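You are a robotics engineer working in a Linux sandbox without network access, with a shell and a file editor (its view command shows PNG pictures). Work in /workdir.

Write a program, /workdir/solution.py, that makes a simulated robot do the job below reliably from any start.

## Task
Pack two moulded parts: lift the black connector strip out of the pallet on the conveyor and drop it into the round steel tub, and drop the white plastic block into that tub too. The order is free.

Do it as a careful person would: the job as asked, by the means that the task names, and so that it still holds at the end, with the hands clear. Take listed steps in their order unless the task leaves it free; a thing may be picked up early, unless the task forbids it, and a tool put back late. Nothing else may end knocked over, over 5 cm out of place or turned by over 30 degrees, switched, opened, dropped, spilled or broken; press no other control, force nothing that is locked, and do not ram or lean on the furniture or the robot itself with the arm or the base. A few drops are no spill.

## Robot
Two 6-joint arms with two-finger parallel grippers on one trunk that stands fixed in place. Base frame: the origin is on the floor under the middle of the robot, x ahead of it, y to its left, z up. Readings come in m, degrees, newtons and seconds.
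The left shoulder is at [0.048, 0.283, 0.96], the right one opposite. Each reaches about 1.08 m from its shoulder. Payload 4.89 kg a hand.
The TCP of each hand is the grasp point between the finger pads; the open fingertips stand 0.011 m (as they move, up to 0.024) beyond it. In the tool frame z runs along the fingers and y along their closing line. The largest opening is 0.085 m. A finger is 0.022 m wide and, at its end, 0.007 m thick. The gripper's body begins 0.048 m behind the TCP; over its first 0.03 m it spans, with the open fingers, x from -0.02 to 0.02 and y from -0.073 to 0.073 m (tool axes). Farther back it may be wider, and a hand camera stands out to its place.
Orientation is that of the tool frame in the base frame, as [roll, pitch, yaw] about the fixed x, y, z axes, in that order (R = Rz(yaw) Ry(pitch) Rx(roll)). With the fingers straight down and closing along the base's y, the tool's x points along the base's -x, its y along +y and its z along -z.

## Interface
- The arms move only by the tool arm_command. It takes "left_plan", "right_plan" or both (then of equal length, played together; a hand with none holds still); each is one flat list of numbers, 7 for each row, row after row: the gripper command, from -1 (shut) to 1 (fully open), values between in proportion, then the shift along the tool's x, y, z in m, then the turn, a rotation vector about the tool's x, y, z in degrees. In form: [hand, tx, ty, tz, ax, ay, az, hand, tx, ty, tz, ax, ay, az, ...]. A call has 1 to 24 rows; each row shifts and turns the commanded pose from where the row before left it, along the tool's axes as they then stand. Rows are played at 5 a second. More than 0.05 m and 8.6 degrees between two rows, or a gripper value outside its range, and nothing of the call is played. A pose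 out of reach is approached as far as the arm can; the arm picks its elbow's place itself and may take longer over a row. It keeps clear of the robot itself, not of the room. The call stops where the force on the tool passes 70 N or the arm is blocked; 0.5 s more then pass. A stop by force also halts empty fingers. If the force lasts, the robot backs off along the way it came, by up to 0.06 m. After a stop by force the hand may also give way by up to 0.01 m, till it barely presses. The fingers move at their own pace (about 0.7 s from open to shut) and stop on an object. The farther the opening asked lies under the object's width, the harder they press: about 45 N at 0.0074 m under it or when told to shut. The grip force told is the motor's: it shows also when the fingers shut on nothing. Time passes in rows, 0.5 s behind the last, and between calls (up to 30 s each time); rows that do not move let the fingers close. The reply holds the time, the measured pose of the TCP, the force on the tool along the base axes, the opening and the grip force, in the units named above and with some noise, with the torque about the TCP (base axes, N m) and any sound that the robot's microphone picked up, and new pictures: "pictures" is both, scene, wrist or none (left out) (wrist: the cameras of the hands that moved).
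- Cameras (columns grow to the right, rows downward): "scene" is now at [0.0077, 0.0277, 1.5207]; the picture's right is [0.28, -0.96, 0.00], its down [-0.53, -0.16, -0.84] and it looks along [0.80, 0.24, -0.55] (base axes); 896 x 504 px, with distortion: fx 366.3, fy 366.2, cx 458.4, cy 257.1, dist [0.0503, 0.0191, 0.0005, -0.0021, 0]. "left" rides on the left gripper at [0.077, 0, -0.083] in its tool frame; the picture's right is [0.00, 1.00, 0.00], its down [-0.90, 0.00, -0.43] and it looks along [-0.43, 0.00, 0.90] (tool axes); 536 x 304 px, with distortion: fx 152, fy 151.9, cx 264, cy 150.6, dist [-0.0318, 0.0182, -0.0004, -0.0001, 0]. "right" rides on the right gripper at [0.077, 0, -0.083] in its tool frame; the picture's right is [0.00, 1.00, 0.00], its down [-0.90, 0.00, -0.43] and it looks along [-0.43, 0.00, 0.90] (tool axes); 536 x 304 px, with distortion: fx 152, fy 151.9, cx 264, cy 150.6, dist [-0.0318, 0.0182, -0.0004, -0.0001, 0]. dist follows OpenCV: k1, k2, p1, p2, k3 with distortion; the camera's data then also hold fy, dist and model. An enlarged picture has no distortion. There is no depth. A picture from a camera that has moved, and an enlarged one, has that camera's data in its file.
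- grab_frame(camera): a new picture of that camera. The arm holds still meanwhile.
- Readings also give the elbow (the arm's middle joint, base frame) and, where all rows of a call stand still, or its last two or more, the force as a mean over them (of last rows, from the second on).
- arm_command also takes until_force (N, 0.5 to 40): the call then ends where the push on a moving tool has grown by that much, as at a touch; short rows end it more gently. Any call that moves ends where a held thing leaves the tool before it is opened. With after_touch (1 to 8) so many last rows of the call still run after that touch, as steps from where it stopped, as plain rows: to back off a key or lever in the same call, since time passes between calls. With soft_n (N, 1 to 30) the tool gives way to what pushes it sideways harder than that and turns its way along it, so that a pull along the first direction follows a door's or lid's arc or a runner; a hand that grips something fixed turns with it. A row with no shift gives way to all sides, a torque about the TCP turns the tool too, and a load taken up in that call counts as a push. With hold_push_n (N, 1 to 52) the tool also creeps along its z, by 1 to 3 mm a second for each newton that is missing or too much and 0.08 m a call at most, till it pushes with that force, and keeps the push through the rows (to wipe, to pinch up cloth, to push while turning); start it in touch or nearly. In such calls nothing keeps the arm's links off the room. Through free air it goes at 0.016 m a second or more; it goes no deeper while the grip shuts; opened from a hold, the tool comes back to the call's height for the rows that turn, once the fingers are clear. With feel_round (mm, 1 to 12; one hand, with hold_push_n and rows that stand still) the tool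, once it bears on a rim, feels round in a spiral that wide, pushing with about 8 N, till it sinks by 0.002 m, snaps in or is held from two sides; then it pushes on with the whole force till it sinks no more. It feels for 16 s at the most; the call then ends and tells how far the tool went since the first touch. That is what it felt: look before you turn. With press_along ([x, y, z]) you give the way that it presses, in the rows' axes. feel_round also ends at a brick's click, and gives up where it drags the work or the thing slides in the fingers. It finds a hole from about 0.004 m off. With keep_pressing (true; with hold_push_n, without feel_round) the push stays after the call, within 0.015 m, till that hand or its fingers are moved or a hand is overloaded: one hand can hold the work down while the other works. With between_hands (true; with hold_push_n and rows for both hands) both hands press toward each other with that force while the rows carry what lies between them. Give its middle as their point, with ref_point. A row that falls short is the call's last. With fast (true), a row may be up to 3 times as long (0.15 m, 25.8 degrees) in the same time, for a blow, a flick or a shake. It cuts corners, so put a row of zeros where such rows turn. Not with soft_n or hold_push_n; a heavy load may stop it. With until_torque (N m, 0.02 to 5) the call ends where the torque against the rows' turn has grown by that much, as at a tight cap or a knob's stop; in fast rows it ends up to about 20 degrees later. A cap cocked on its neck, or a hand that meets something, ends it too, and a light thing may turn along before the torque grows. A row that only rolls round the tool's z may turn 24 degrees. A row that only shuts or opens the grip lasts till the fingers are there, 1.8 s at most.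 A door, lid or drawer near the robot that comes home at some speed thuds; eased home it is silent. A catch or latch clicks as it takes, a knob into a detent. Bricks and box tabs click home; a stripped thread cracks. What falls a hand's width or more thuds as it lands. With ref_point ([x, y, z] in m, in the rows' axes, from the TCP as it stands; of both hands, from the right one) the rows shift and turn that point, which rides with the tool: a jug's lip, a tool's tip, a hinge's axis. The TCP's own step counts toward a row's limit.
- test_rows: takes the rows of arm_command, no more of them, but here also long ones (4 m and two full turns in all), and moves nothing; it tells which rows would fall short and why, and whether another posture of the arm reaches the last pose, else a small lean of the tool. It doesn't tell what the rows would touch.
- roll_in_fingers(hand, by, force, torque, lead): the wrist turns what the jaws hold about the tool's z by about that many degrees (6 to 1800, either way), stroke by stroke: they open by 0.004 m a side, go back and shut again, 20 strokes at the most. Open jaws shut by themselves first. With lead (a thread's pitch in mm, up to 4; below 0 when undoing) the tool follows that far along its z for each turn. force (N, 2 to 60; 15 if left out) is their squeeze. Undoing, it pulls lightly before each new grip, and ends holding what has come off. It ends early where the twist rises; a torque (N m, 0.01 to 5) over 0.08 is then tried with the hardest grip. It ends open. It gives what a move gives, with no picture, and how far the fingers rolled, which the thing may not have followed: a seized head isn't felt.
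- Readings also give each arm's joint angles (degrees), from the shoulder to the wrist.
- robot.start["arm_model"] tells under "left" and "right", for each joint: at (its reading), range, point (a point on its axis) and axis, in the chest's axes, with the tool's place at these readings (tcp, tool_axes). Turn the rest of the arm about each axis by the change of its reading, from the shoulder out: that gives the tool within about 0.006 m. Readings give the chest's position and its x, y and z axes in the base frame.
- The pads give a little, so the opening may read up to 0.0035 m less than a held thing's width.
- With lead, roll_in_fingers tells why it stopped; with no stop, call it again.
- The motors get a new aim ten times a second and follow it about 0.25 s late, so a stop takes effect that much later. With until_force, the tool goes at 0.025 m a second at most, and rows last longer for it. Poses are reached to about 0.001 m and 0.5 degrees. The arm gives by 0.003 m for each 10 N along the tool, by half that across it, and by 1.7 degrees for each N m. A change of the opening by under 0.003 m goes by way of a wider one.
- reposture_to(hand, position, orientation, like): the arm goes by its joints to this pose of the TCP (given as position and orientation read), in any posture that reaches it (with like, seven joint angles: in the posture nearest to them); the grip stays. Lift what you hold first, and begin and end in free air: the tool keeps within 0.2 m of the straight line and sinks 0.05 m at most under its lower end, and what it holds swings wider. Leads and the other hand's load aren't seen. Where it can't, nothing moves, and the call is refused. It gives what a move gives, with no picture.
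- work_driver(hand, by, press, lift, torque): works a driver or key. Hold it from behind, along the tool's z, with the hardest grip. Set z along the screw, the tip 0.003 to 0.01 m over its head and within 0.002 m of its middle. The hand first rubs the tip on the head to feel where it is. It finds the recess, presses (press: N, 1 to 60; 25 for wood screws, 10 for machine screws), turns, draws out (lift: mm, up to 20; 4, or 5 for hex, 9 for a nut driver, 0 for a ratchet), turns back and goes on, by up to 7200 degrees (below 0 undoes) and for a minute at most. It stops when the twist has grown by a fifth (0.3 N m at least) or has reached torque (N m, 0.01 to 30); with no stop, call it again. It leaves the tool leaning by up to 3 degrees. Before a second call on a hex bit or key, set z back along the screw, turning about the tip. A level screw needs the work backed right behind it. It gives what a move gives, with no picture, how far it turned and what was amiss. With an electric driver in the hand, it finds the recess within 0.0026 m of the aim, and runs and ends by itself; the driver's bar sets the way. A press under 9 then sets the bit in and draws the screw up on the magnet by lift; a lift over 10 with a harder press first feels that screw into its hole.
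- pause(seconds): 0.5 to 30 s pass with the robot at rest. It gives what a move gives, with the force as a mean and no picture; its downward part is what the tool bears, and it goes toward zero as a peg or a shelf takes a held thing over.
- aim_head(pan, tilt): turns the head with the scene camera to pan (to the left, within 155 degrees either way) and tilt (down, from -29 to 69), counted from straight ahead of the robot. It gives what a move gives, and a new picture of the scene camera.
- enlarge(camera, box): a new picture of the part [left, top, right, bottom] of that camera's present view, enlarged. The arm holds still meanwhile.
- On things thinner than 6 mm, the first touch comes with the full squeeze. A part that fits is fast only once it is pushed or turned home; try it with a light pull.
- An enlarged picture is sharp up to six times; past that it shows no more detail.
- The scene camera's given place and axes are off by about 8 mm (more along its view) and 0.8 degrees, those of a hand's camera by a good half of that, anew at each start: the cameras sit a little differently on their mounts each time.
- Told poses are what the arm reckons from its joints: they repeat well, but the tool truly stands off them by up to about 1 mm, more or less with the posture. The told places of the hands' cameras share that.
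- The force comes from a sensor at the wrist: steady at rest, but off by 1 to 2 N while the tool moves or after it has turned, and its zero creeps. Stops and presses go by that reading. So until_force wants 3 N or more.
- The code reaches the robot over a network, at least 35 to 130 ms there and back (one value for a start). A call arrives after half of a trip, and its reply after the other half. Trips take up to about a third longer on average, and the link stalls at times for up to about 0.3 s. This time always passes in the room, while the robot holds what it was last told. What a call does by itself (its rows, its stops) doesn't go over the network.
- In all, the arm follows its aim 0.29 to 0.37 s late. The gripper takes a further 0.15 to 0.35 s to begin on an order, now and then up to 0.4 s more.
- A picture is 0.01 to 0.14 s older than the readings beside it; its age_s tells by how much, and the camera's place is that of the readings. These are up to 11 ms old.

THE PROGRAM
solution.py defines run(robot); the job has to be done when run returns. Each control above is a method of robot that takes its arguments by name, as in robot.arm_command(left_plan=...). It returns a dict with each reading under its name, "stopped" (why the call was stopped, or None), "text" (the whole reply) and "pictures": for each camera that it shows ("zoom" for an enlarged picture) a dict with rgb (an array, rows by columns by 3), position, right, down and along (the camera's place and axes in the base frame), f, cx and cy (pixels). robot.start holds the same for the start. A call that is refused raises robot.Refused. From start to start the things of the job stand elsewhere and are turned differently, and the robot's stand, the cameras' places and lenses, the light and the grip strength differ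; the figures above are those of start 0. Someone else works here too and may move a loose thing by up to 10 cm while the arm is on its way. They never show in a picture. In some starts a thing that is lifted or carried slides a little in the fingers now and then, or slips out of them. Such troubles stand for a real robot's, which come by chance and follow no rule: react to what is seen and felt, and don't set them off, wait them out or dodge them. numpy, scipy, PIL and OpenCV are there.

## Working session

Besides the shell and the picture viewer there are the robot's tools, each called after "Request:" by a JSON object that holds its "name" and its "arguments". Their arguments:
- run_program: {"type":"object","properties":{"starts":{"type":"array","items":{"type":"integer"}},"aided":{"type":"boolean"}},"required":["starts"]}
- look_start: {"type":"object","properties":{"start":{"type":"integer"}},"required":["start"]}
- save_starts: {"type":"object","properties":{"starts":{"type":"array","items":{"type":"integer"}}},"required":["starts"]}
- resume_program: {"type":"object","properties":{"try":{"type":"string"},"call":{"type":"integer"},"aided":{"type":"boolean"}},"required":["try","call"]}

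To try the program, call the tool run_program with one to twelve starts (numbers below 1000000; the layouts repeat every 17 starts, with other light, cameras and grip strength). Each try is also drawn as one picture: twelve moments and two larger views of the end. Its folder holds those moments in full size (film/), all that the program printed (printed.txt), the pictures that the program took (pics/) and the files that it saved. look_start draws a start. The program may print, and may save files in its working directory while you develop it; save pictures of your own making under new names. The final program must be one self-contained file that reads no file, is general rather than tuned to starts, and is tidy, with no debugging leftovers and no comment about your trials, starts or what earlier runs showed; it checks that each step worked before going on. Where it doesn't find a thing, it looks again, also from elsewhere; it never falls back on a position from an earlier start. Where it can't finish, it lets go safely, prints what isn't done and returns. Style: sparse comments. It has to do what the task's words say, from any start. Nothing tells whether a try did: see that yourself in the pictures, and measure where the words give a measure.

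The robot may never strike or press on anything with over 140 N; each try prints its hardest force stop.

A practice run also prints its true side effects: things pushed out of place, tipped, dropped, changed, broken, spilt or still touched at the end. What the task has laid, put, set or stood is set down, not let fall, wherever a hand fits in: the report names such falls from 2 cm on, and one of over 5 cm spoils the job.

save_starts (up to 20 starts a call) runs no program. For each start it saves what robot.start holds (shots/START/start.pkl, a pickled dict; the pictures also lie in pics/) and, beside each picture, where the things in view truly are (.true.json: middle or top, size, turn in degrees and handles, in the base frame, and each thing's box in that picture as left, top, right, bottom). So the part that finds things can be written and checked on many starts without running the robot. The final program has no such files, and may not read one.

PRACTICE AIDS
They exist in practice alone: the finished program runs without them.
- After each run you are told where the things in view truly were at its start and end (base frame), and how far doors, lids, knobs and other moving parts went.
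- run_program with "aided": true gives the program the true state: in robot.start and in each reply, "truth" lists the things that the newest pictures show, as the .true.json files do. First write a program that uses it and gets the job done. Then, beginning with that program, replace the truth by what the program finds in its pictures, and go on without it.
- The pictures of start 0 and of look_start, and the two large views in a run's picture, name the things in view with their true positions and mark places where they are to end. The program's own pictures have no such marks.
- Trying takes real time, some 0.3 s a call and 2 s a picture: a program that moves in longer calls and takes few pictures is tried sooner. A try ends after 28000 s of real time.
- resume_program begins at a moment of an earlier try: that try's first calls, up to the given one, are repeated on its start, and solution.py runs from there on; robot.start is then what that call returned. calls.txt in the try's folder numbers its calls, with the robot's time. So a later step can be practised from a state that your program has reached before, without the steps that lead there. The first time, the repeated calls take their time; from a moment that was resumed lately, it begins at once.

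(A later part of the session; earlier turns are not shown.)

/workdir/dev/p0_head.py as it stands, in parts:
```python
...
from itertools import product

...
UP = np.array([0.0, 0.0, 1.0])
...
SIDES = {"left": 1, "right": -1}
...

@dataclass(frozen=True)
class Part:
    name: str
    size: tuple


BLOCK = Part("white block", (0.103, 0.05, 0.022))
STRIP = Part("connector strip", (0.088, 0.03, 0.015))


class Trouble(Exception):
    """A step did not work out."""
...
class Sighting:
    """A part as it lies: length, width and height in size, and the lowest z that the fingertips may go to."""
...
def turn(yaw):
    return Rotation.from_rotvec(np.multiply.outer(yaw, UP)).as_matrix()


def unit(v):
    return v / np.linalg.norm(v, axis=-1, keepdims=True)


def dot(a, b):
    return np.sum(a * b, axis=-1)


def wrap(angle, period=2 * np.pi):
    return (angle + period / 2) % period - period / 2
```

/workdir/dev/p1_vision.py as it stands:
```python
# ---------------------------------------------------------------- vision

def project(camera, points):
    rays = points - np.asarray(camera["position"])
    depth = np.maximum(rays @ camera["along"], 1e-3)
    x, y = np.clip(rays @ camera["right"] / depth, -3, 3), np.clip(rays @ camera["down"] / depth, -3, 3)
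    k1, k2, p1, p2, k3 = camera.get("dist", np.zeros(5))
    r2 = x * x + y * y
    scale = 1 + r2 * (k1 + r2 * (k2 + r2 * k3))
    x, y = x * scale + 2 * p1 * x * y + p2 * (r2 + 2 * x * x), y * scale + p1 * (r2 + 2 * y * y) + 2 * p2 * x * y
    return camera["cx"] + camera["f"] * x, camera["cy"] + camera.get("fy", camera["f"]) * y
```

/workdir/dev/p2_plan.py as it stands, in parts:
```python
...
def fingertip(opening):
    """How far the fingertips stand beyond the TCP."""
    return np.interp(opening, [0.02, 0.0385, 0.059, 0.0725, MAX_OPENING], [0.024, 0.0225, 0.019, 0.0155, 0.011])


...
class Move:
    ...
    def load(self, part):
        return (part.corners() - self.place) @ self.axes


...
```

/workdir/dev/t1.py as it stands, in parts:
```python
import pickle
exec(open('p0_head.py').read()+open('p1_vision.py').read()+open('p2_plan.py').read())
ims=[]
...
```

```bash
cd /workdir; for i in 0 1 2 3 4 5 7 8; do echo "== $i"; grep -v "^  " runs/006_start$i/log.txt | grep -v "in the tub"; grep -E "stopped|sound|heard" runs/006_start$i/log.txt | cut -c1-190; done; echo; grep -n -B8 -A6 "missed\|slipped" runs/006_start3/log.txt | cut -c1-200
```

```text
== 0
white block: the fingers missed the white block
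== 1
== 2
   55.0 r 7 [0.7198, -0.1322, 0.8374] 0.0502 [0.5, 0.6, 0.0] stopped in row 7 (right hand): the force on the tool changed by as much as was asked; the commanded pose now lies on the row's li
== 3
white block: the fingers missed the white block
   53.6 l 4 [0.6727, -0.1479, 0.8356] 0.0762 [-0.5, 0.7, 1.4] stopped in row 4 (left hand): the force on the tool changed by as much as was asked; the commanded pose now lies on the row's li
== 4
== 5
   56.7 r 7 [0.9236, 0.0581, 0.8517] 0.05 [-0.4, 0.4, 0.2] stopped in row 7 (right hand): the force on the tool changed by as much as was asked; the commanded pose now lies on the row's line
   95.6 l 6 [0.9228, 0.0636, 0.8636] 0.03 [0.5, -0.3, 1.2] stopped in row 6 (left hand): the force on the tool changed by as much as was asked; the commanded pose now lies on the row's line,
== 7
   95.8 l 7 [0.9106, 0.1722, 0.8376] 0.05 [0.0, -0.6, -0.2] stopped in row 7 (left hand): the force on the tool changed by as much as was asked; the commanded pose now lies on the row's line
== 8

16-       grab_frame [('strip', [0.893, 0.341, 0.987], -180.0, 0), ('e tub', [0.907, 0.01, 0.838], 118.0, 0), ('block', [0.673, -0.148, 0.811], 91.0, 0)]
17-   41.9 r 20 [0.4502, -0.6004, 1.1988] 0.0851 [0.3, 0.6, 0.1]  
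18-   47.5 l 24 [0.6357, -0.0269, 0.9645] 0.0851 [-2.1, -4.3, -0.7]  
19-   49.4 l 6 [0.6715, -0.1469, 0.8797] 0.0851 [-2.5, -5.2, -0.8]  
20-   50.6 l 1 [0.6715, -0.1468, 0.8795] 0.0762 [-2.4, -5.6, -0.9]  
21-       grab_frame [('strip', [0.893, 0.341, 0.987], -180.0, 0), ('e tub', [0.907, 0.01, 0.838], 118.0, 0), ('block', [0.673, -0.148, 0.811], 91.0, 0)]
22-   53.6 l 4 [0.6727, -0.1479, 0.8356] 0.0762 [-0.5, 0.7, 1.4] stopped in row 4 (left hand): the force on the tool changed by as much as was asked; the commanded pose now lies on the row's line, as 
23-   55.2 l 4 [0.6729, -0.1479, 0.882] 0.0762 [-0.1, 0.6, 0.1]  
24:white block: the fingers missed the white block
25-   57.8 l 9 [0.6921, -0.165, 1.0121] 0.0762 [0.6, 3.3, 0.8]  
26-   59.1 l 1 [0.6922, -0.165, 1.0121] 0.0851 [0.8, 3.5, 0.5]  
27-       grab_frame [('strip', [0.893, 0.341, 0.987], -180.0, 0), ('e tub', [0.907, 0.01, 0.838], 118.0, 0), ('block', [0.691, -0.206, 0.811], 92.0, 0)]
28-   62.0 l 9 [0.6909, -0.205, 0.8828] 0.0851 [0.0, 0.1, -0.7]  
29-   63.2 l 1 [0.6909, -0.2049, 0.8825] 0.0762 [-0.2, 0.1, 0.0]  
30-       grab_frame [('strip', [0.893, 0.341, 0.987], -180.0, 0), ('e tub', [0.907, 0.01, 0.838], 118.0, 0), ('block', [0.691, -0.206, 0.811], 92.0, 0)]
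```

```bash
cd /workdir/dev; python3 - <<'EOF'
s=open('p1_vision.py').read()
s=s[:s.index('    return camera["cx"]')]+'''    u, v = camera["cx"] + camera["f"] * x, camera["cy"] + camera.get("fy", camera["f"]) * y
    return u.astype(np.float32), v.astype(np.float32)


def log_grey(camera):
    return np.log(np.asarray(camera["rgb"], np.float32).mean(axis=2) + 15)


def soft_gradient(image, sigma, knee):
    """The gradient along rows and columns, levelled off above knee so that faint and strong edges count alike."""
    gradient = np.stack(np.gradient(cv2.GaussianBlur(image, (0, 0), sigma)), -1)
    return gradient / (np.linalg.norm(gradient, axis=-1, keepdims=True) + knee)


class Mount:
    """Learns where a hand's camera truly sits from where the fingertips show in its pictures."""
    OFFSETS = np.array(list(product(np.linspace(-0.011, 0.011, 23), repeat=3)))

    def __init__(self):
        self.fit = -0.02 * dot(self.OFFSETS, self.OFFSETS) / 0.005 ** 2

    def offset(self):
        weights = np.exp((self.fit - self.fit.max()) / 0.02)
        return weights @ self.OFFSETS / weights.sum()

    def learn(self, camera, place, axes, opening):
        gradient = soft_gradient(log_grey(camera), 0.8, 0.05)
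        half, tip = opening / 2, fingertip(opening)
        edges = [((0.011, half + 0.006, tip), (0.011, half + 0.002, tip), 3),
                 ((0.008, half, tip), (-0.007, half, tip), 5),
                 ((-0.011, half, tip - 0.006), (-0.011, half, tip - 0.03), 5)]
        for sign, (start, end, count) in product((-1, 1), edges):
            points = np.linspace(start, end, count) * [1, sign, 1]
            u, v = project(camera, place + (points - self.OFFSETS[:, None]) @ axes.T)
            du, dv = u[:, -1] - u[:, 0], v[:, -1] - v[:, 0]
            outward = sign * unit(np.c_[du, -dv])
            contrast = dot(cv2.remap(gradient, u, v, cv2.INTER_LINEAR), outward[:, None])
            self.fit += np.maximum(contrast, -0.5 * contrast).sum(axis=1) / 26


def edges_from_above(view, middle, radius, step):
    """Edges on the level plane through middle, on a grid with rows along x, and where that plane is in sight."""
    ticks = np.arange(-round(radius / step), round(radius / step) + 1) * step
    points = middle + np.stack(np.meshgrid(ticks, ticks, [0], indexing="ij"), -1)[:, :, 0]
    u, v = project(view, points)
    rows, columns = view["rgb"].shape[:2]
    visible = (u > 1) & (u < columns - 2) & (v > 1) & (v < rows - 2)
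    rays = unit(points - view["position"]).astype(np.float32)
    for *ball, size in view.get("hand", ()):
        to_ball = (ball - view["position"]).astype(np.float32)
        visible &= rays @ to_ball < np.sqrt(max(to_ball @ to_ball - size ** 2, 0))
    image = cv2.remap(log_grey(view), u, v, cv2.INTER_CUBIC, borderMode=cv2.BORDER_REPLICATE)
    return soft_gradient(image, 0.7, 0.02 + 10 * step) * visible[..., None], visible, points


def find_tub(view, near, radius):
    """The rim's circle: edges that point to one middle, whether they are lighter or darker than what is around."""
    step = 0.002
    edges, visible, points = edges_from_above(view, np.array([*near[:2], TUB_RIM_Z]), radius + 0.1, step)
    ticks = np.arange(-46, 47) * step
    spokes = ticks[:, None] + 1j * ticks[None]
    ring = np.exp(-0.5 * ((np.abs(spokes) - TUB_RIM_RADIUS) / 0.003) ** 2)
    wanted = ring * np.exp(2j * np.angle(spokes))
    found = (edges[..., 0] + 1j * edges[..., 1]) ** 2
    score = cv2.filter2D(found.real, -1, wanted.real) + cv2.filter2D(found.imag, -1, wanted.imag)
    score /= np.maximum(cv2.filter2D(visible.astype(float), -1, ring), 0.7 * ring.sum())
    score[np.linalg.norm(points[..., :2] - near[:2], axis=-1) > radius] = 0
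    best = np.unravel_index(np.argmax(score), score.shape)
    peak = (score > 0.9 * score[best]) & (np.linalg.norm(points - points[best], axis=-1) < 0.008)
    return (points[peak].mean(axis=0)[:2], score[best]) if score[best] > 0 else (near[:2],0)


@lru_cache
def face_edges(face, step):
    """The edges that a face shows from above, on a grid with rows along its length."""
    fine = step / 4
    x, y = (np.arange(4 * n) * fine - (4 * n - 1) * fine / 2 for n in
            (2 * round((extent / 2 + margin) / step) + 1 for extent, margin in zip(face.size, face.margins)))
    x, y = np.abs(x[:, None]), np.abs(y[None])
    drawing = face.tone * ((x < face.size[0] / 2) & (y < face.size[1] / 2))
    if face.marks == "tabs":
        drawing = 0.7 * ((x < 0.044) & (y < 0.0035) & (np.abs(x % 0.00733 - 0.00367) < 0.0025))
    if face.marks == "holes":
        holes = (np.hypot(x, y) < 0.0025) | (np.hypot(x - 0.03, y) < 0.0025)
        lines = ((np.abs(y - 0.0085) < 0.0008) & (x < 0.033)) | ((np.abs(y - 0.0143) < 0.0008) & (x < 0.032))
        drawing = drawing - 0.7 * holes - 0.35 * lines
    drawing = cv2.resize(drawing.astype(np.float32), None, fx=0.25, fy=0.25, interpolation=cv2.INTER_AREA)
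    return soft_gradient(drawing, 0.9, 0.02 + 10 * step)


def match_face(view, face, middle, radius, yaws, step, allowed=None):
    """Where a face fits best on the level plane through middle. Lengthwise and crosswise edges must both agree."""
    wanted = face_edges(face, step)
    edges, _, points = edges_from_above(view, middle, radius + 0.7 * face.size[0], step)
    admitted = np.linalg.norm(points - middle, axis=-1) <= radius
    if allowed:
        admitted &= allowed(points[..., :2])
    layers = np.dstack([edges, admitted]).astype(np.float32)
    half = len(layers) // 2
    best = (0.0, middle, 0.0)
    for yaw in yaws if admitted.any() else ():
        axes = turn(yaw)[:2, :2]
        warp = cv2.getRotationMatrix2D((half, half), -np.degrees(yaw), 1)
        turned = cv2.warpAffine(layers, warp, layers.shape[:2])
        score = (turned[..., 2] > 0.5).astype(np.float32)
        for k in range(2):
            found = (turned[..., :2] @ axes[:, k]).astype(np.float32)
            template = np.ascontiguousarray(wanted[..., k])
            energy = cv2.boxFilter(found ** 2, -1, template.shape[::-1], normalize=False) + 0.01 * template.size
            score *= np.maximum(cv2.filter2D(found, -1, template), 0) / np.sqrt(energy) / np.linalg.norm(template)
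        at = np.unravel_index(np.argmax(score), score.shape)
        if score[at] > best[0] ** 2:
            best = (np.sqrt(score[at]), middle + [*axes @ (np.array(at) - half) * step, 0], yaw)
    return best


def find_face(view, face, support, near, radius, allowed=None):
    top = np.array([*near[:2], support + face.size[2]])
    score, top, yaw = match_face(view, face, top, radius, np.radians(range(0, 180, 5)), 0.002, allowed)
    if score > 0:
        score, top, yaw = match_face(view, face, top, 0.008, yaw + np.radians(range(-4, 5)), 0.001)
    return Sighting(top - face.size[2] / 2 * UP, yaw, np.array(face.size), support, score)


'''
open('p1_vision.py','w').write(s)
s=open('p0_head.py').read()
s=s.replace("from itertools","from functools import lru_cache\nfrom itertools")
s=s.replace('''@dataclass(frozen=True)
class Part:''','''@dataclass(frozen=True)
class Face:
    """One way for a part to lie: its size then, how much lighter than the bench it is, and what its top shows."""
    size: tuple
    tone: float
    marks: str = ""
    margins: tuple = (0.005, 0.005)


@dataclass(frozen=True)
class Part:''')
open('p0_head.py','w').write(s)
EOF
cat > t_vis.py <<'EOF'
import pickle,glob,sys,time
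exec(open('p0_head.py').read()+open('p1_vision.py').read()+open('p2_plan.py').read())
np.set_printoptions(precision=1, suppress=True,linewidth=150,sign=' ')
BT=Face(BLOCK.size,0.5,'holes'); BP=Face(BLOCK.size,0.5); BS=Face((.103,.022,.05),0.5)
ST=Face(STRIP.size,0,'tabs',(0.004,-0.005)); SP=Face(STRIP.size,-1); SS=Face((.088,.015,.03),-1)
for run in sys.argv[1:]:
    M={h:Mount() for h in SIDES}; print('==',run); out=[]
    for f in sorted(glob.glob(run+'/v*.pkl')):
        d=pickle.load(open(f,'rb')); v=d['view']; tag='H'
        if 'tool' in v:
            m=M[v['side']]; m.learn(v,*v['tool'],v['opening']); v['position']=v['position']+v['tool'][1]@m.offset(); tag=v['side'][0]
        k=d['kind']; n={'nest':'strip'}.get(k,k); t=d['truth'][n]; c=np.array(t['centre'])
        if k=='tub':
            p,s=find_tub(v,d['near'],d['radius']); out.append(f"T{tag} {s:.2f} {1000*np.linalg.norm(p-c[:2]):.0f}")
        else:
            sup=t['foot_top_z'][0]
            r=find_face(v,BT if n=='block' else ST,sup,d['near'],max(d['radius'],0.03)); e=(r.centre-c)[:2]@turn(np.radians(t['yaw']))[:2,:2]*1000
            out.append(f"{n[0].upper()}{tag} {r.score:.2f} ({e[0]:.0f},{e[1]:.0f},{np.degrees(wrap(r.yaw-np.radians(t['yaw']),np.pi)):.0f})")
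    print(' | '.join(out),[M[h].offset()*1000 for h in M])
EOF
time python3 t_vis.py ../runs/006_start{0,1,2,3,4,5,7,8}
```

```text
== ../runs/006_start0
SH 0.51 (-40,-18,1) | Sl 0.77 (4,2,-1) | TH 0.45 25 | Tl 0.41 1 | BH 0.66 (-33,-2,0) | Tr 0.43 4 | Br 0.75 (-1,3,0) | Br 0.72 (1,2,0) | Br 0.16 (29,15,87) | Tr 0.42 4 | Br 0.70 (-0,4,0) | Br 0.70 (1,2,0) | Br 0.59 (3,1,0) | Tr 0.26 3 | Tr 0.35 4 | Br 0.52 (2,3,0) | Tl 0.46 8 | Sl 0.77 (6,2,-1) | Sl 0.61 (-12,1,-1) | Sl 0.72 (3,2,-1) | Tl 0.27 3 | Tl 0.39 1 | Sl 0.59 (15,-1,1) [array([ 1.,  2.,  4.]), array([-5., -2., -0.])]
== ../runs/006_start1
SH 0.57 (-29,-11,1) | Sl 0.81 (5,3,-1) | TH 0.48 16 | Tl 0.42 3 | BH 0.70 (-16,-9,-1) | Tr 0.46 9 | Br 0.73 (-2,3,-1) | Bl 0.62 (3,1,-1) | Bl 0.42 (4,1,-1) | Tl 0.25 5 | Tl 0.40 1 | Bl 0.61 (2,4,-1) | Tl 0.48 4 | Sl 0.68 (2,1,-1) | Sl 0.68 (3,1,-1) | Sl 0.61 (3,1,-1) | Tl 0.29 1 | Tl 0.40 3 | Sl 0.62 (-12,-0,1) [array([-2., -2.,  8.]), array([ 4.2,  4.4, -6.6])]
== ../runs/006_start2
SH 0.64 (6,11,-1) | Sl 0.71 (-0,-1,0) | TH 0.37 15 | Tr 0.39 4 | BH 0.74 (-9,6,0) | Tr 0.47 7 | Br 0.72 (-1,2,0) | Br 0.56 (-4,-1,0) | Br 0.68 (-4,0,0) | Br 0.55 (-5,0,0) | Tr 0.26 1 | Tr 0.33 2 | Br 0.69 (-1,2,0) | Tl 0.39 11 | Sl 0.70 (1,-0,0) | Sl 0.70 (2,-0,-1) | Sl 0.68 (2,1,-1) | Tl 0.30 4 | Tl 0.36 0 | Sl 0.60 (7,-1,-1) [array([ 0.2, -2.1,  0.4]), array([ 4. , -1. , -5.9])]
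== ../runs/006_start3
SH 0.47 (-38,-18,1) | Sl 0.58 (-13,0,-1) | TH 0.42 22 | Tl 0.43 3 | BH 0.72 (10,-13,-2) | Tr 0.31 9 | Br 0.71 (0,2,0) | Bl 0.59 (3,1,0) | Tl 0.43 7 | Bl 0.72 (2,1,0) | Bl 0.60 (3,0,0) | Bl 0.49 (4,0,0) | Tl 0.31 5 | Tl 0.45 2 | Bl 0.62 (0,1,0) | Tl 0.42 6 | Sl 0.61 (-14,0,-1) | Sl 0.64 (1,0,-1) | Sl 0.59 (2,-0,-1) | Tl 0.33 3 | Tl 0.45 1 | Sl 0.63 (-6,-0,0) [array([-3. ,  0. , -8.4]), array([ 2.1, -0.1, -5.7])]
== ../runs/006_start4
SH 0.55 (-33,-15,1) | Sl 0.80 (8,3,-1) | TH 0.38 18 | Tl 0.36 3 | BH 0.67 (-5,-28,-0) | Tr 0.19 13 | Br 0.73 (-3,3,1) | Br 0.66 (-4,1,1) | Br 0.52 (-4,1,1) | Tr 0.24 4 | Tr 0.37 3 | Br 0.60 (-3,2,-0) | Tl 0.38 6 | Sl 0.69 (3,1,-1) | Sl 0.56 (-10,1,1) | Sl 0.47 (-3,1,-1) | Tl 0.28 5 | Tl 0.38 4 | Sl 0.67 (8,-3,0) [array([-6.1, -2. ,  7.2]), array([-0.5,  1. , -6.6])]
== ../runs/006_start5
SH 0.74 (8,12,-1) | Sl 0.76 (7,3,-1) | TH 0.46 28 | Tl 0.41 7 | BH 0.68 (22,-17,-1) | Tr 0.43 8 | Br 0.69 (1,-2,0) | Br 0.62 (4,1,0) | Br 0.50 (4,-0,0) | Tr 0.32 5 | Tr 0.41 6 | Br 0.32 (29,-7,-88) | Tl 0.40 11 | Sl 0.75 (7,3,-1) | Sl 0.66 (4,3,1) | Sl 0.35 (-22,3,-1) | Tl 0.28 11 | Tl 0.46 1 | Sl 0.65 (-7,-2,0) [array([-1.8, -1. ,  8. ]), array([-0.1,  2. ,  1.9])]
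== ../runs/006_start7
SH 0.69 (-8,-3,-1) | Sl 0.58 (-14,0,-1) | TH 0.43 2 | Tl 0.45 1 | BH 0.66 (5,-1,-1) | Tr 0.38 14 | Br 0.74 (3,2,0) | Br 0.55 (1,2,0) | Br 0.64 (2,2,1) | Br 0.55 (2,1,0) | Tr 0.42 13 | Br 0.73 (0,3,0) | Bl 0.66 (2,1,0) | Bl 0.50 (1,2,0) | Tl 0.24 4 | Tl 0.46 3 | Bl 0.67 (1,2,0) | Tl 0.37 7 | Sl 0.61 (-14,0,0) | Sl 0.65 (2,1,1) | Sl 0.51 (-13,1,1) | Tl 0.28 3 | Tl 0.46 4 | Sl 0.64 (13,-2,0) [array([ 1.9, -0.8, -3.9]), array([ 8.1, -1.1, -7.3])]
== ../runs/006_start8
SH 0.56 (10,-3,1) | Sl 0.78 (-1,1,1) | TH 0.37 15 | Tr 0.41 3 | BH 0.53 (-2,-19,0) | Tr 0.27 9 | Br 0.71 (1,1,0) | Br 0.69 (2,1,0) | Br 0.60 (2,1,0) | Tr 0.25 2 | Tr 0.34 2 | Br 0.35 (17,2,2) | Tl 0.03 126 | Sl 0.77 (1,1,1) | Sl 0.73 (2,1,1) | Sl 0.69 (2,1,1) | Tl 0.31 6 | Tl 0.40 4 | Sl 0.66 (9,-0,1) [array([ 5. , -6. ,  6.1]), array([-7. ,  1. ,  0.1])]
real	0m39.858s
user	0m40.121s
sys	0m0.287s
```

```bash
cd /workdir/dev; cat > t_cal.py <<'EOF'
import pickle,glob,sys,time
exec(open('p0_head.py').read()+open('p1_vision.py').read()+open('p2_plan.py').read())
np.set_printoptions(precision=1, suppress=True,linewidth=170,sign=' ')
BT=Face(BLOCK.size,0.5,'holes'); ST=Face(STRIP.size,0,'tabs',(0.004,-0.005))
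for run in sys.argv[1:]:
    M={h:Mount() for h in SIDES}; D=[pickle.load(open(f,'rb')) for f in sorted(glob.glob(run+'/v*.pkl'))]
    hist={h:[] for h in SIDES}; last=None
    for d in D:
        v=d['view']
        if 'tool' in v and (last is None or (last!=v['position']).any()) and v['opening']>0.052:
            M[v['side']].learn(v,*v['tool'],v['opening']); last=v['position']; hist[v['side']].append(M[v['side']].offset()*1000)
    for h in SIDES:
        E=[]
        for d in D:
            v=d['view']
            if v.get('side')!=h or d['kind']=='tub': continue
            n={'nest':'strip'}.get(d['kind'],d['kind']); t=d['truth'][n]; c=np.array(t['centre'])
            if np.linalg.norm(v['position']-c)>0.2: continue
            # true camera offset that puts the part where it is, depth from its apparent size
            F=BT if n=='block' else ST; best=(0,)
            for dz in np.arange(-0.014,0.0141,0.002):
                top=np.array([c[0],c[1],t['foot_top_z'][1]]); ray=(top-v['position'])/(top-v['position'])[2]
                s,p,y=match_face(v,F,top+ray*dz,0.012 if n=='block' else 0.008,np.radians(t['yaw']+np.array([-1,0,1])),0.0007)
                if s>best[0]: best=(s,(top-p)@v['tool'][1]*1000)
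            if best[0]>0.4: E.append(n[0]+str(best[1]))
        print(run[-2:],h[0],'fingers first',hist[h][0],'last',hist[h][-1],'| parts',*E)
EOF
time python3 t_cal.py ../runs/006_start{0,1,2,3,4,5,7,8}
```

```text
t0 l fingers first [ 4.7 -0.7 -5.1] last [ 1.  2.  4.] | parts s[ 1.6  1.4 -2. ] s[ 1.4  1.4 -0. ]
t0 r fingers first [-6.6 -2.1 -1. ] last [-5. -2. -0.] | parts b[-5.6 -0.  -3.5] b[-3.  -1.9 -3.7] b[-6.4 -0.3 -3.6]
t1 l fingers first [ 1.1 -3.4  0.9] last [-2. -2.  8.] | parts b[-3.  -0.   3.2] b[-2.9 -0.7  5.3] s[-2.4 -0.7  2. ] s[-1.7 -0.8  4. ]
t1 r fingers first [ 4.   4.4 -6.4] last [ 4.   4.4 -6.4] | parts
t2 l fingers first [ 0.7 -2.7 -0.6] last [ 0.8 -2.8 -0.4] | parts s[ 2.2 -2.9 -6. ] s[ 1.7 -2.1 -4. ]
t2 r fingers first [ 4.  -1.1 -5.3] last [ 4.1 -1.  -5.8] | parts b[  4.1  -3.  -12. ] b[  3.2  -1.4 -10. ] b[  3.6  -1.5 -10. ]
t3 l fingers first [-2.3  0.3 -6.5] last [-3.   0.  -8.9] | parts s[ -2.9   0.5 -13.7] b[ -3.2   1.9 -14. ] b[ -3.3   1.4 -14. ] s[ -3.    0.3 -13.7] s[  5.6   0.8 -14. ] s[  4.3   0.2 -12. ]
t3 r fingers first [ 2.2 -0.2 -5.7] last [ 2.2 -0.2 -5.7] | parts
t4 l fingers first [-0.7 -5.2  0.6] last [-6.2 -2.   7.6] | parts s[-7.3 -0.8  2. ] s[-5.8 -1.5  2. ]
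t4 r fingers first [-0.3  1.  -7.2] last [-0.6  1.  -6.7] | parts b[ -1.9   0.8 -12. ] b[ -1.8   0.2 -10. ]
t5 l fingers first [ 4.3 -4.2 -0.6] last [-1.5 -1.   7.9] | parts s[-2.1 -0.7  6. ] s[-1.9 -0.8  6. ]
t5 r fingers first [-0.1  1.8  1.5] last [-0.2  2.   1.9] | parts b[ 0.   2.8 -4. ] b[-0.3  2.8 -2. ]
t7 l fingers first [ 1.2  0.2 -2.6] last [ 1.9 -0.7 -3.9] | parts s[  1.    0.2 -10.7] b[ 2.8  1.4 -9.6] b[ 2.3  2.  -7.7] s[  2.7   0.7 -10. ] s[ 3.4  1.4 -8. ]
t7 r fingers first [ 6.8 -1.6 -7.6] last [ 8.  -1.  -7.2] | parts b[  9.6   0.  -14. ] b[  8.9  -0.6 -12. ]
t8 l fingers first [ 3.4 -5.9  1.1] last [ 4.9 -6.   6.1] | parts s[ 5.2 -5.   2. ] s[-2.5 -5.6  4. ]
t8 r fingers first [-6.3  1.  -0.2] last [-7.   1.   0.1] | parts b[-6.2  2.1 -4. ] b[-7.2  2.  -2. ]
real	0m20.589s
user	0m20.218s
sys	0m0.538s
```

```bash
cd /workdir; ls; ls dev runs; cat dev/p0_head.py dev/p1_vision.py
```

```text
dev
pics
runs
shots
solution.py
start0
dev:
base.py
d_truth.py
lsv.py
p0_head.py
p1_vision.py
p2_plan.py
p3_job.py
t1.py
t_cal.py
t_plan.py
t_vis.py
vis.py

runs:
002_start0
003_start0
004_start0
004_start6
005_start2
006_start0
006_start1
006_start2
006_start3
006_start4
006_start5
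006_start7
006_start8
"""Packs the white block and the black connector strip into the steel tub.

The head camera finds things roughly and the hand cameras exactly. Hand poses are chosen with a model of the arms'
reach and of the room around the bench. A part that no single arm can bring to the tub is passed on over the bench.
"""
from dataclasses import dataclass, replace
from functools import lru_cache
from itertools import product

import cv2
import numpy as np
from scipy.spatial.transform import Rotation

UP = np.array([0.0, 0.0, 1.0])
FINGERS_DOWN = np.diag([-1.0, 1.0, -1.0])
SIDES = {"left": 1, "right": -1}

ARM_BASE = np.array([0.06, 0.42, 0.96])
UPPER_ARM, FOREARM, WRIST_ASIDE, WRIST_LINK, TOOL_LENGTH = 0.425, 0.392, 0.134, 0.1, 0.242
MAX_STRETCH = 0.81
MAX_TWIST = np.radians(168)
MAX_OPENING, PRESS_OPENING = 0.0853, 0.012
CAMERA_PLACE = np.array([0.077, 0.0, -0.083])
PARK = np.array([0.45, 0.6, 1.2])

BENCH_Z, PALLET_Z, NEST_Z = 0.8, 0.98, 0.984
TUB_FLOOR_Z, TUB_RIM_Z, TUB_FLOOR_RADIUS, TUB_RIM_RADIUS = 0.803, 0.875, 0.073, 0.085

# Boxes (low corner, high corner); x and y count from the pallet's nest.
FIXTURES = np.array([
    [[0.150, -0.95, 0.8], [1.000, -0.105, 2.0]],   # enclosure
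    [[-0.27, -0.085, 0.8], [1.000, 0.900, 0.94]],  # conveyor and the controls beyond it
    [[-0.27, -0.300, 0.8], [-0.185, 0.00, 0.945]],  # drive
    [[-0.225, -0.06, 0.8], [-0.178, 0.04, 0.972]],  # end stop
    [[-0.075, -0.075, 0.8], [0.090, 0.06, PALLET_Z]],
])
FREE_BENCH = np.array([[-0.255, -0.91], [0.15, -0.085]])


@dataclass(frozen=True)
class Face:
    """One way for a part to lie: its size then, how much lighter than the bench it is, and what its top shows."""
    size: tuple
    tone: float
    marks: str = ""
    margins: tuple = (0.005, 0.005)


@dataclass(frozen=True)
class Part:
    name: str
    size: tuple


BLOCK = Part("white block", (0.103, 0.05, 0.022))
STRIP = Part("connector strip", (0.088, 0.03, 0.015))


class Trouble(Exception):
    """A step did not work out."""


@dataclass
class Sighting:
    """A part as it lies: length, width and height in size, and the lowest z that the fingertips may go to."""
    centre: np.ndarray
    yaw: float
    size: np.ndarray
    floor: float
    score: float = 1.0

    def corners(self):
        return self.centre + (np.array(list(product((-0.5, 0.5), repeat=3))) * self.size) @ turn(self.yaw).T


def turn(yaw):
    return Rotation.from_rotvec(np.multiply.outer(yaw, UP)).as_matrix()


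def unit(v):
    return v / np.linalg.norm(v, axis=-1, keepdims=True)


def dot(a, b):
    return np.sum(a * b, axis=-1)


def wrap(angle, period=2 * np.pi):
    return (angle + period / 2) % period - period / 2


# ---------------------------------------------------------------- vision

def project(camera, points):
    rays = points - np.asarray(camera["position"])
    depth = np.maximum(rays @ camera["along"], 1e-3)
    x, y = np.clip(rays @ camera["right"] / depth, -3, 3), np.clip(rays @ camera["down"] / depth, -3, 3)
    k1, k2, p1, p2, k3 = camera.get("dist", np.zeros(5))
    r2 = x * x + y * y
    scale = 1 + r2 * (k1 + r2 * (k2 + r2 * k3))
    x, y = x * scale + 2 * p1 * x * y + p2 * (r2 + 2 * x * x), y * scale + p1 * (r2 + 2 * y * y) + 2 * p2 * x * y
    u, v = camera["cx"] + camera["f"] * x, camera["cy"] + camera.get("fy", camera["f"]) * y
    return u.astype(np.float32), v.astype(np.float32)


def log_grey(camera):
    return np.log(np.asarray(camera["rgb"], np.float32).mean(axis=2) + 15)


def soft_gradient(image, sigma, knee):
    """The gradient along rows and columns, levelled off above knee so that faint and strong edges count alike."""
    gradient = np.stack(np.gradient(cv2.GaussianBlur(image, (0, 0), sigma)), -1)
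    return gradient / (np.linalg.norm(gradient, axis=-1, keepdims=True) + knee)


class Mount:
    """Learns where a hand's camera truly sits from where the fingertips show in its pictures."""
    OFFSETS = np.array(list(product(np.linspace(-0.011, 0.011, 23), repeat=3)))

    def __init__(self):
        self.fit = -0.02 * dot(self.OFFSETS, self.OFFSETS) / 0.005 ** 2

    def offset(self):
        weights = np.exp((self.fit - self.fit.max()) / 0.02)
        return weights @ self.OFFSETS / weights.sum()

    def learn(self, camera, place, axes, opening):
        gradient = soft_gradient(log_grey(camera), 0.8, 0.05)
        half, tip = opening / 2, fingertip(opening)
        edges = [((0.011, half + 0.006, tip), (0.011, half + 0.002, tip), 3),
                 ((0.008, half, tip), (-0.007, half, tip), 5),
                 ((-0.011, half, tip - 0.006), (-0.011, half, tip - 0.03), 5)]
        for sign, (start, end, count) in product((-1, 1), edges):
            points = np.linspace(start, end, count) * [1, sign, 1]
            u, v = project(camera, place + (points - self.OFFSETS[:, None]) @ axes.T)
            du, dv = u[:, -1] - u[:, 0], v[:, -1] - v[:, 0]
            outward = sign * unit(np.c_[du, -dv])
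            contrast = dot(cv2.remap(gradient, u, v, cv2.INTER_LINEAR), outward[:, None])
            self.fit += np.maximum(contrast, -0.5 * contrast).sum(axis=1) / 26


def edges_from_above(view, middle, radius, step):
    """Edges on the level plane through middle, on a grid with rows along x, and where that plane is in sight."""
    ticks = np.arange(-round(radius / step), round(radius / step) + 1) * step
    points = middle + np.stack(np.meshgrid(ticks, ticks, [0], indexing="ij"), -1)[:, :, 0]
    u, v = project(view, points)
    rows, columns = view["rgb"].shape[:2]
    visible = (u > 1) & (u < columns - 2) & (v > 1) & (v < rows - 2)
    rays = unit(points - view["position"]).astype(np.float32)
    for *ball, size in view.get("hand", ()):
        to_ball = (ball - view["position"]).astype(np.float32)
        visible &= rays @ to_ball < np.sqrt(max(to_ball @ to_ball - size ** 2, 0))
    image = cv2.remap(log_grey(view), u, v, cv2.INTER_CUBIC, borderMode=cv2.BORDER_REPLICATE)
    return soft_gradient(image, 0.7, 0.02 + 10 * step) * visible[..., None], visible, points


def find_tub(view, near, radius):
    """The rim's circle: edges that point to one middle, whether they are lighter or darker than what is around."""
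    step = 0.002
    edges, visible, points = edges_from_above(view, np.array([*near[:2], TUB_RIM_Z]), radius + 0.1, step)
    ticks = np.arange(-46, 47) * step
    spokes = ticks[:, None] + 1j * ticks[None]
    ring = np.exp(-0.5 * ((np.abs(spokes) - TUB_RIM_RADIUS) / 0.003) ** 2)
    wanted = ring * np.exp(2j * np.angle(spokes))
    found = (edges[..., 0] + 1j * edges[..., 1]) ** 2
    score = cv2.filter2D(found.real, -1, wanted.real) + cv2.filter2D(found.imag, -1, wanted.imag)
    score /= np.maximum(cv2.filter2D(visible.astype(float), -1, ring), 0.7 * ring.sum())
    score[np.linalg.norm(points[..., :2] - near[:2], axis=-1) > radius] = 0
    best = np.unravel_index(np.argmax(score), score.shape)
    peak = (score > 0.9 * score[best]) & (np.linalg.norm(points - points[best], axis=-1) < 0.008)
    return (points[peak].mean(axis=0)[:2], score[best]) if score[best] > 0 else (near[:2],0)


@lru_cache
def face_edges(face, step):
    """The edges that a face shows from above, on a grid with rows along its length."""
    fine = step / 4
    x, y = (np.arange(4 * n) * fine - (4 * n - 1) * fine / 2 for n in
            (2 * round((extent / 2 + margin) / step) + 1 for extent, margin in zip(face.size, face.margins)))
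    x, y = np.abs(x[:, None]), np.abs(y[None])
    drawing = face.tone * ((x < face.size[0] / 2) & (y < face.size[1] / 2))
    if face.marks == "tabs":
        drawing = 0.7 * ((x < 0.044) & (y < 0.0035) & (np.abs(x % 0.00733 - 0.00367) < 0.0025))
    if face.marks == "holes":
        holes = (np.hypot(x, y) < 0.0025) | (np.hypot(x - 0.03, y) < 0.0025)
        lines = ((np.abs(y - 0.0085) < 0.0008) & (x < 0.033)) | ((np.abs(y - 0.0143) < 0.0008) & (x < 0.032))
        drawing = drawing - 0.7 * holes - 0.35 * lines
    drawing = cv2.resize(drawing.astype(np.float32), None, fx=0.25, fy=0.25, interpolation=cv2.INTER_AREA)
    return soft_gradient(drawing, 0.9, 0.02 + 10 * step)


def match_face(view, face, middle, radius, yaws, step, allowed=None):
    """Where a face fits best on the level plane through middle. Lengthwise and crosswise edges must both agree."""
    wanted = face_edges(face, step)
    edges, _, points = edges_from_above(view, middle, radius + 0.7 * face.size[0], step)
    admitted = np.linalg.norm(points - middle, axis=-1) <= radius
    if allowed:
        admitted &= allowed(points[..., :2])
    layers = np.dstack([edges, admitted]).astype(np.float32)
    half = len(layers) // 2
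    best = (0.0, middle, 0.0)
    for yaw in yaws if admitted.any() else ():
        axes = turn(yaw)[:2, :2]
        warp = cv2.getRotationMatrix2D((half, half), -np.degrees(yaw), 1)
        turned = cv2.warpAffine(layers, warp, layers.shape[:2])
        score = (turned[..., 2] > 0.5).astype(np.float32)
        for k in range(2):
            found = (turned[..., :2] @ axes[:, k]).astype(np.float32)
            template = np.ascontiguousarray(wanted[..., k])
            energy = cv2.boxFilter(found ** 2, -1, template.shape[::-1], normalize=False) + 0.01 * template.size
            score *= np.maximum(cv2.filter2D(found, -1, template), 0) / np.sqrt(energy) / np.linalg.norm(template)
        at = np.unravel_index(np.argmax(score), score.shape)
        if score[at] > best[0] ** 2:
            best = (np.sqrt(score[at]), middle + [*axes @ (np.array(at) - half) * step, 0], yaw)
    return best


def find_face(view, face, support, near, radius, allowed=None):
    top = np.array([*near[:2], support + face.size[2]])
    score, top, yaw = match_face(view, face, top, radius, np.radians(range(0, 180, 5)), 0.002, allowed)
    if score > 0:
        score, top, yaw = match_face(view, face, top, 0.008, yaw + np.radians(range(-4, 5)), 0.001)
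    return Sighting(top - face.size[2] / 2 * UP, yaw, np.array(face.size), support, score)
```

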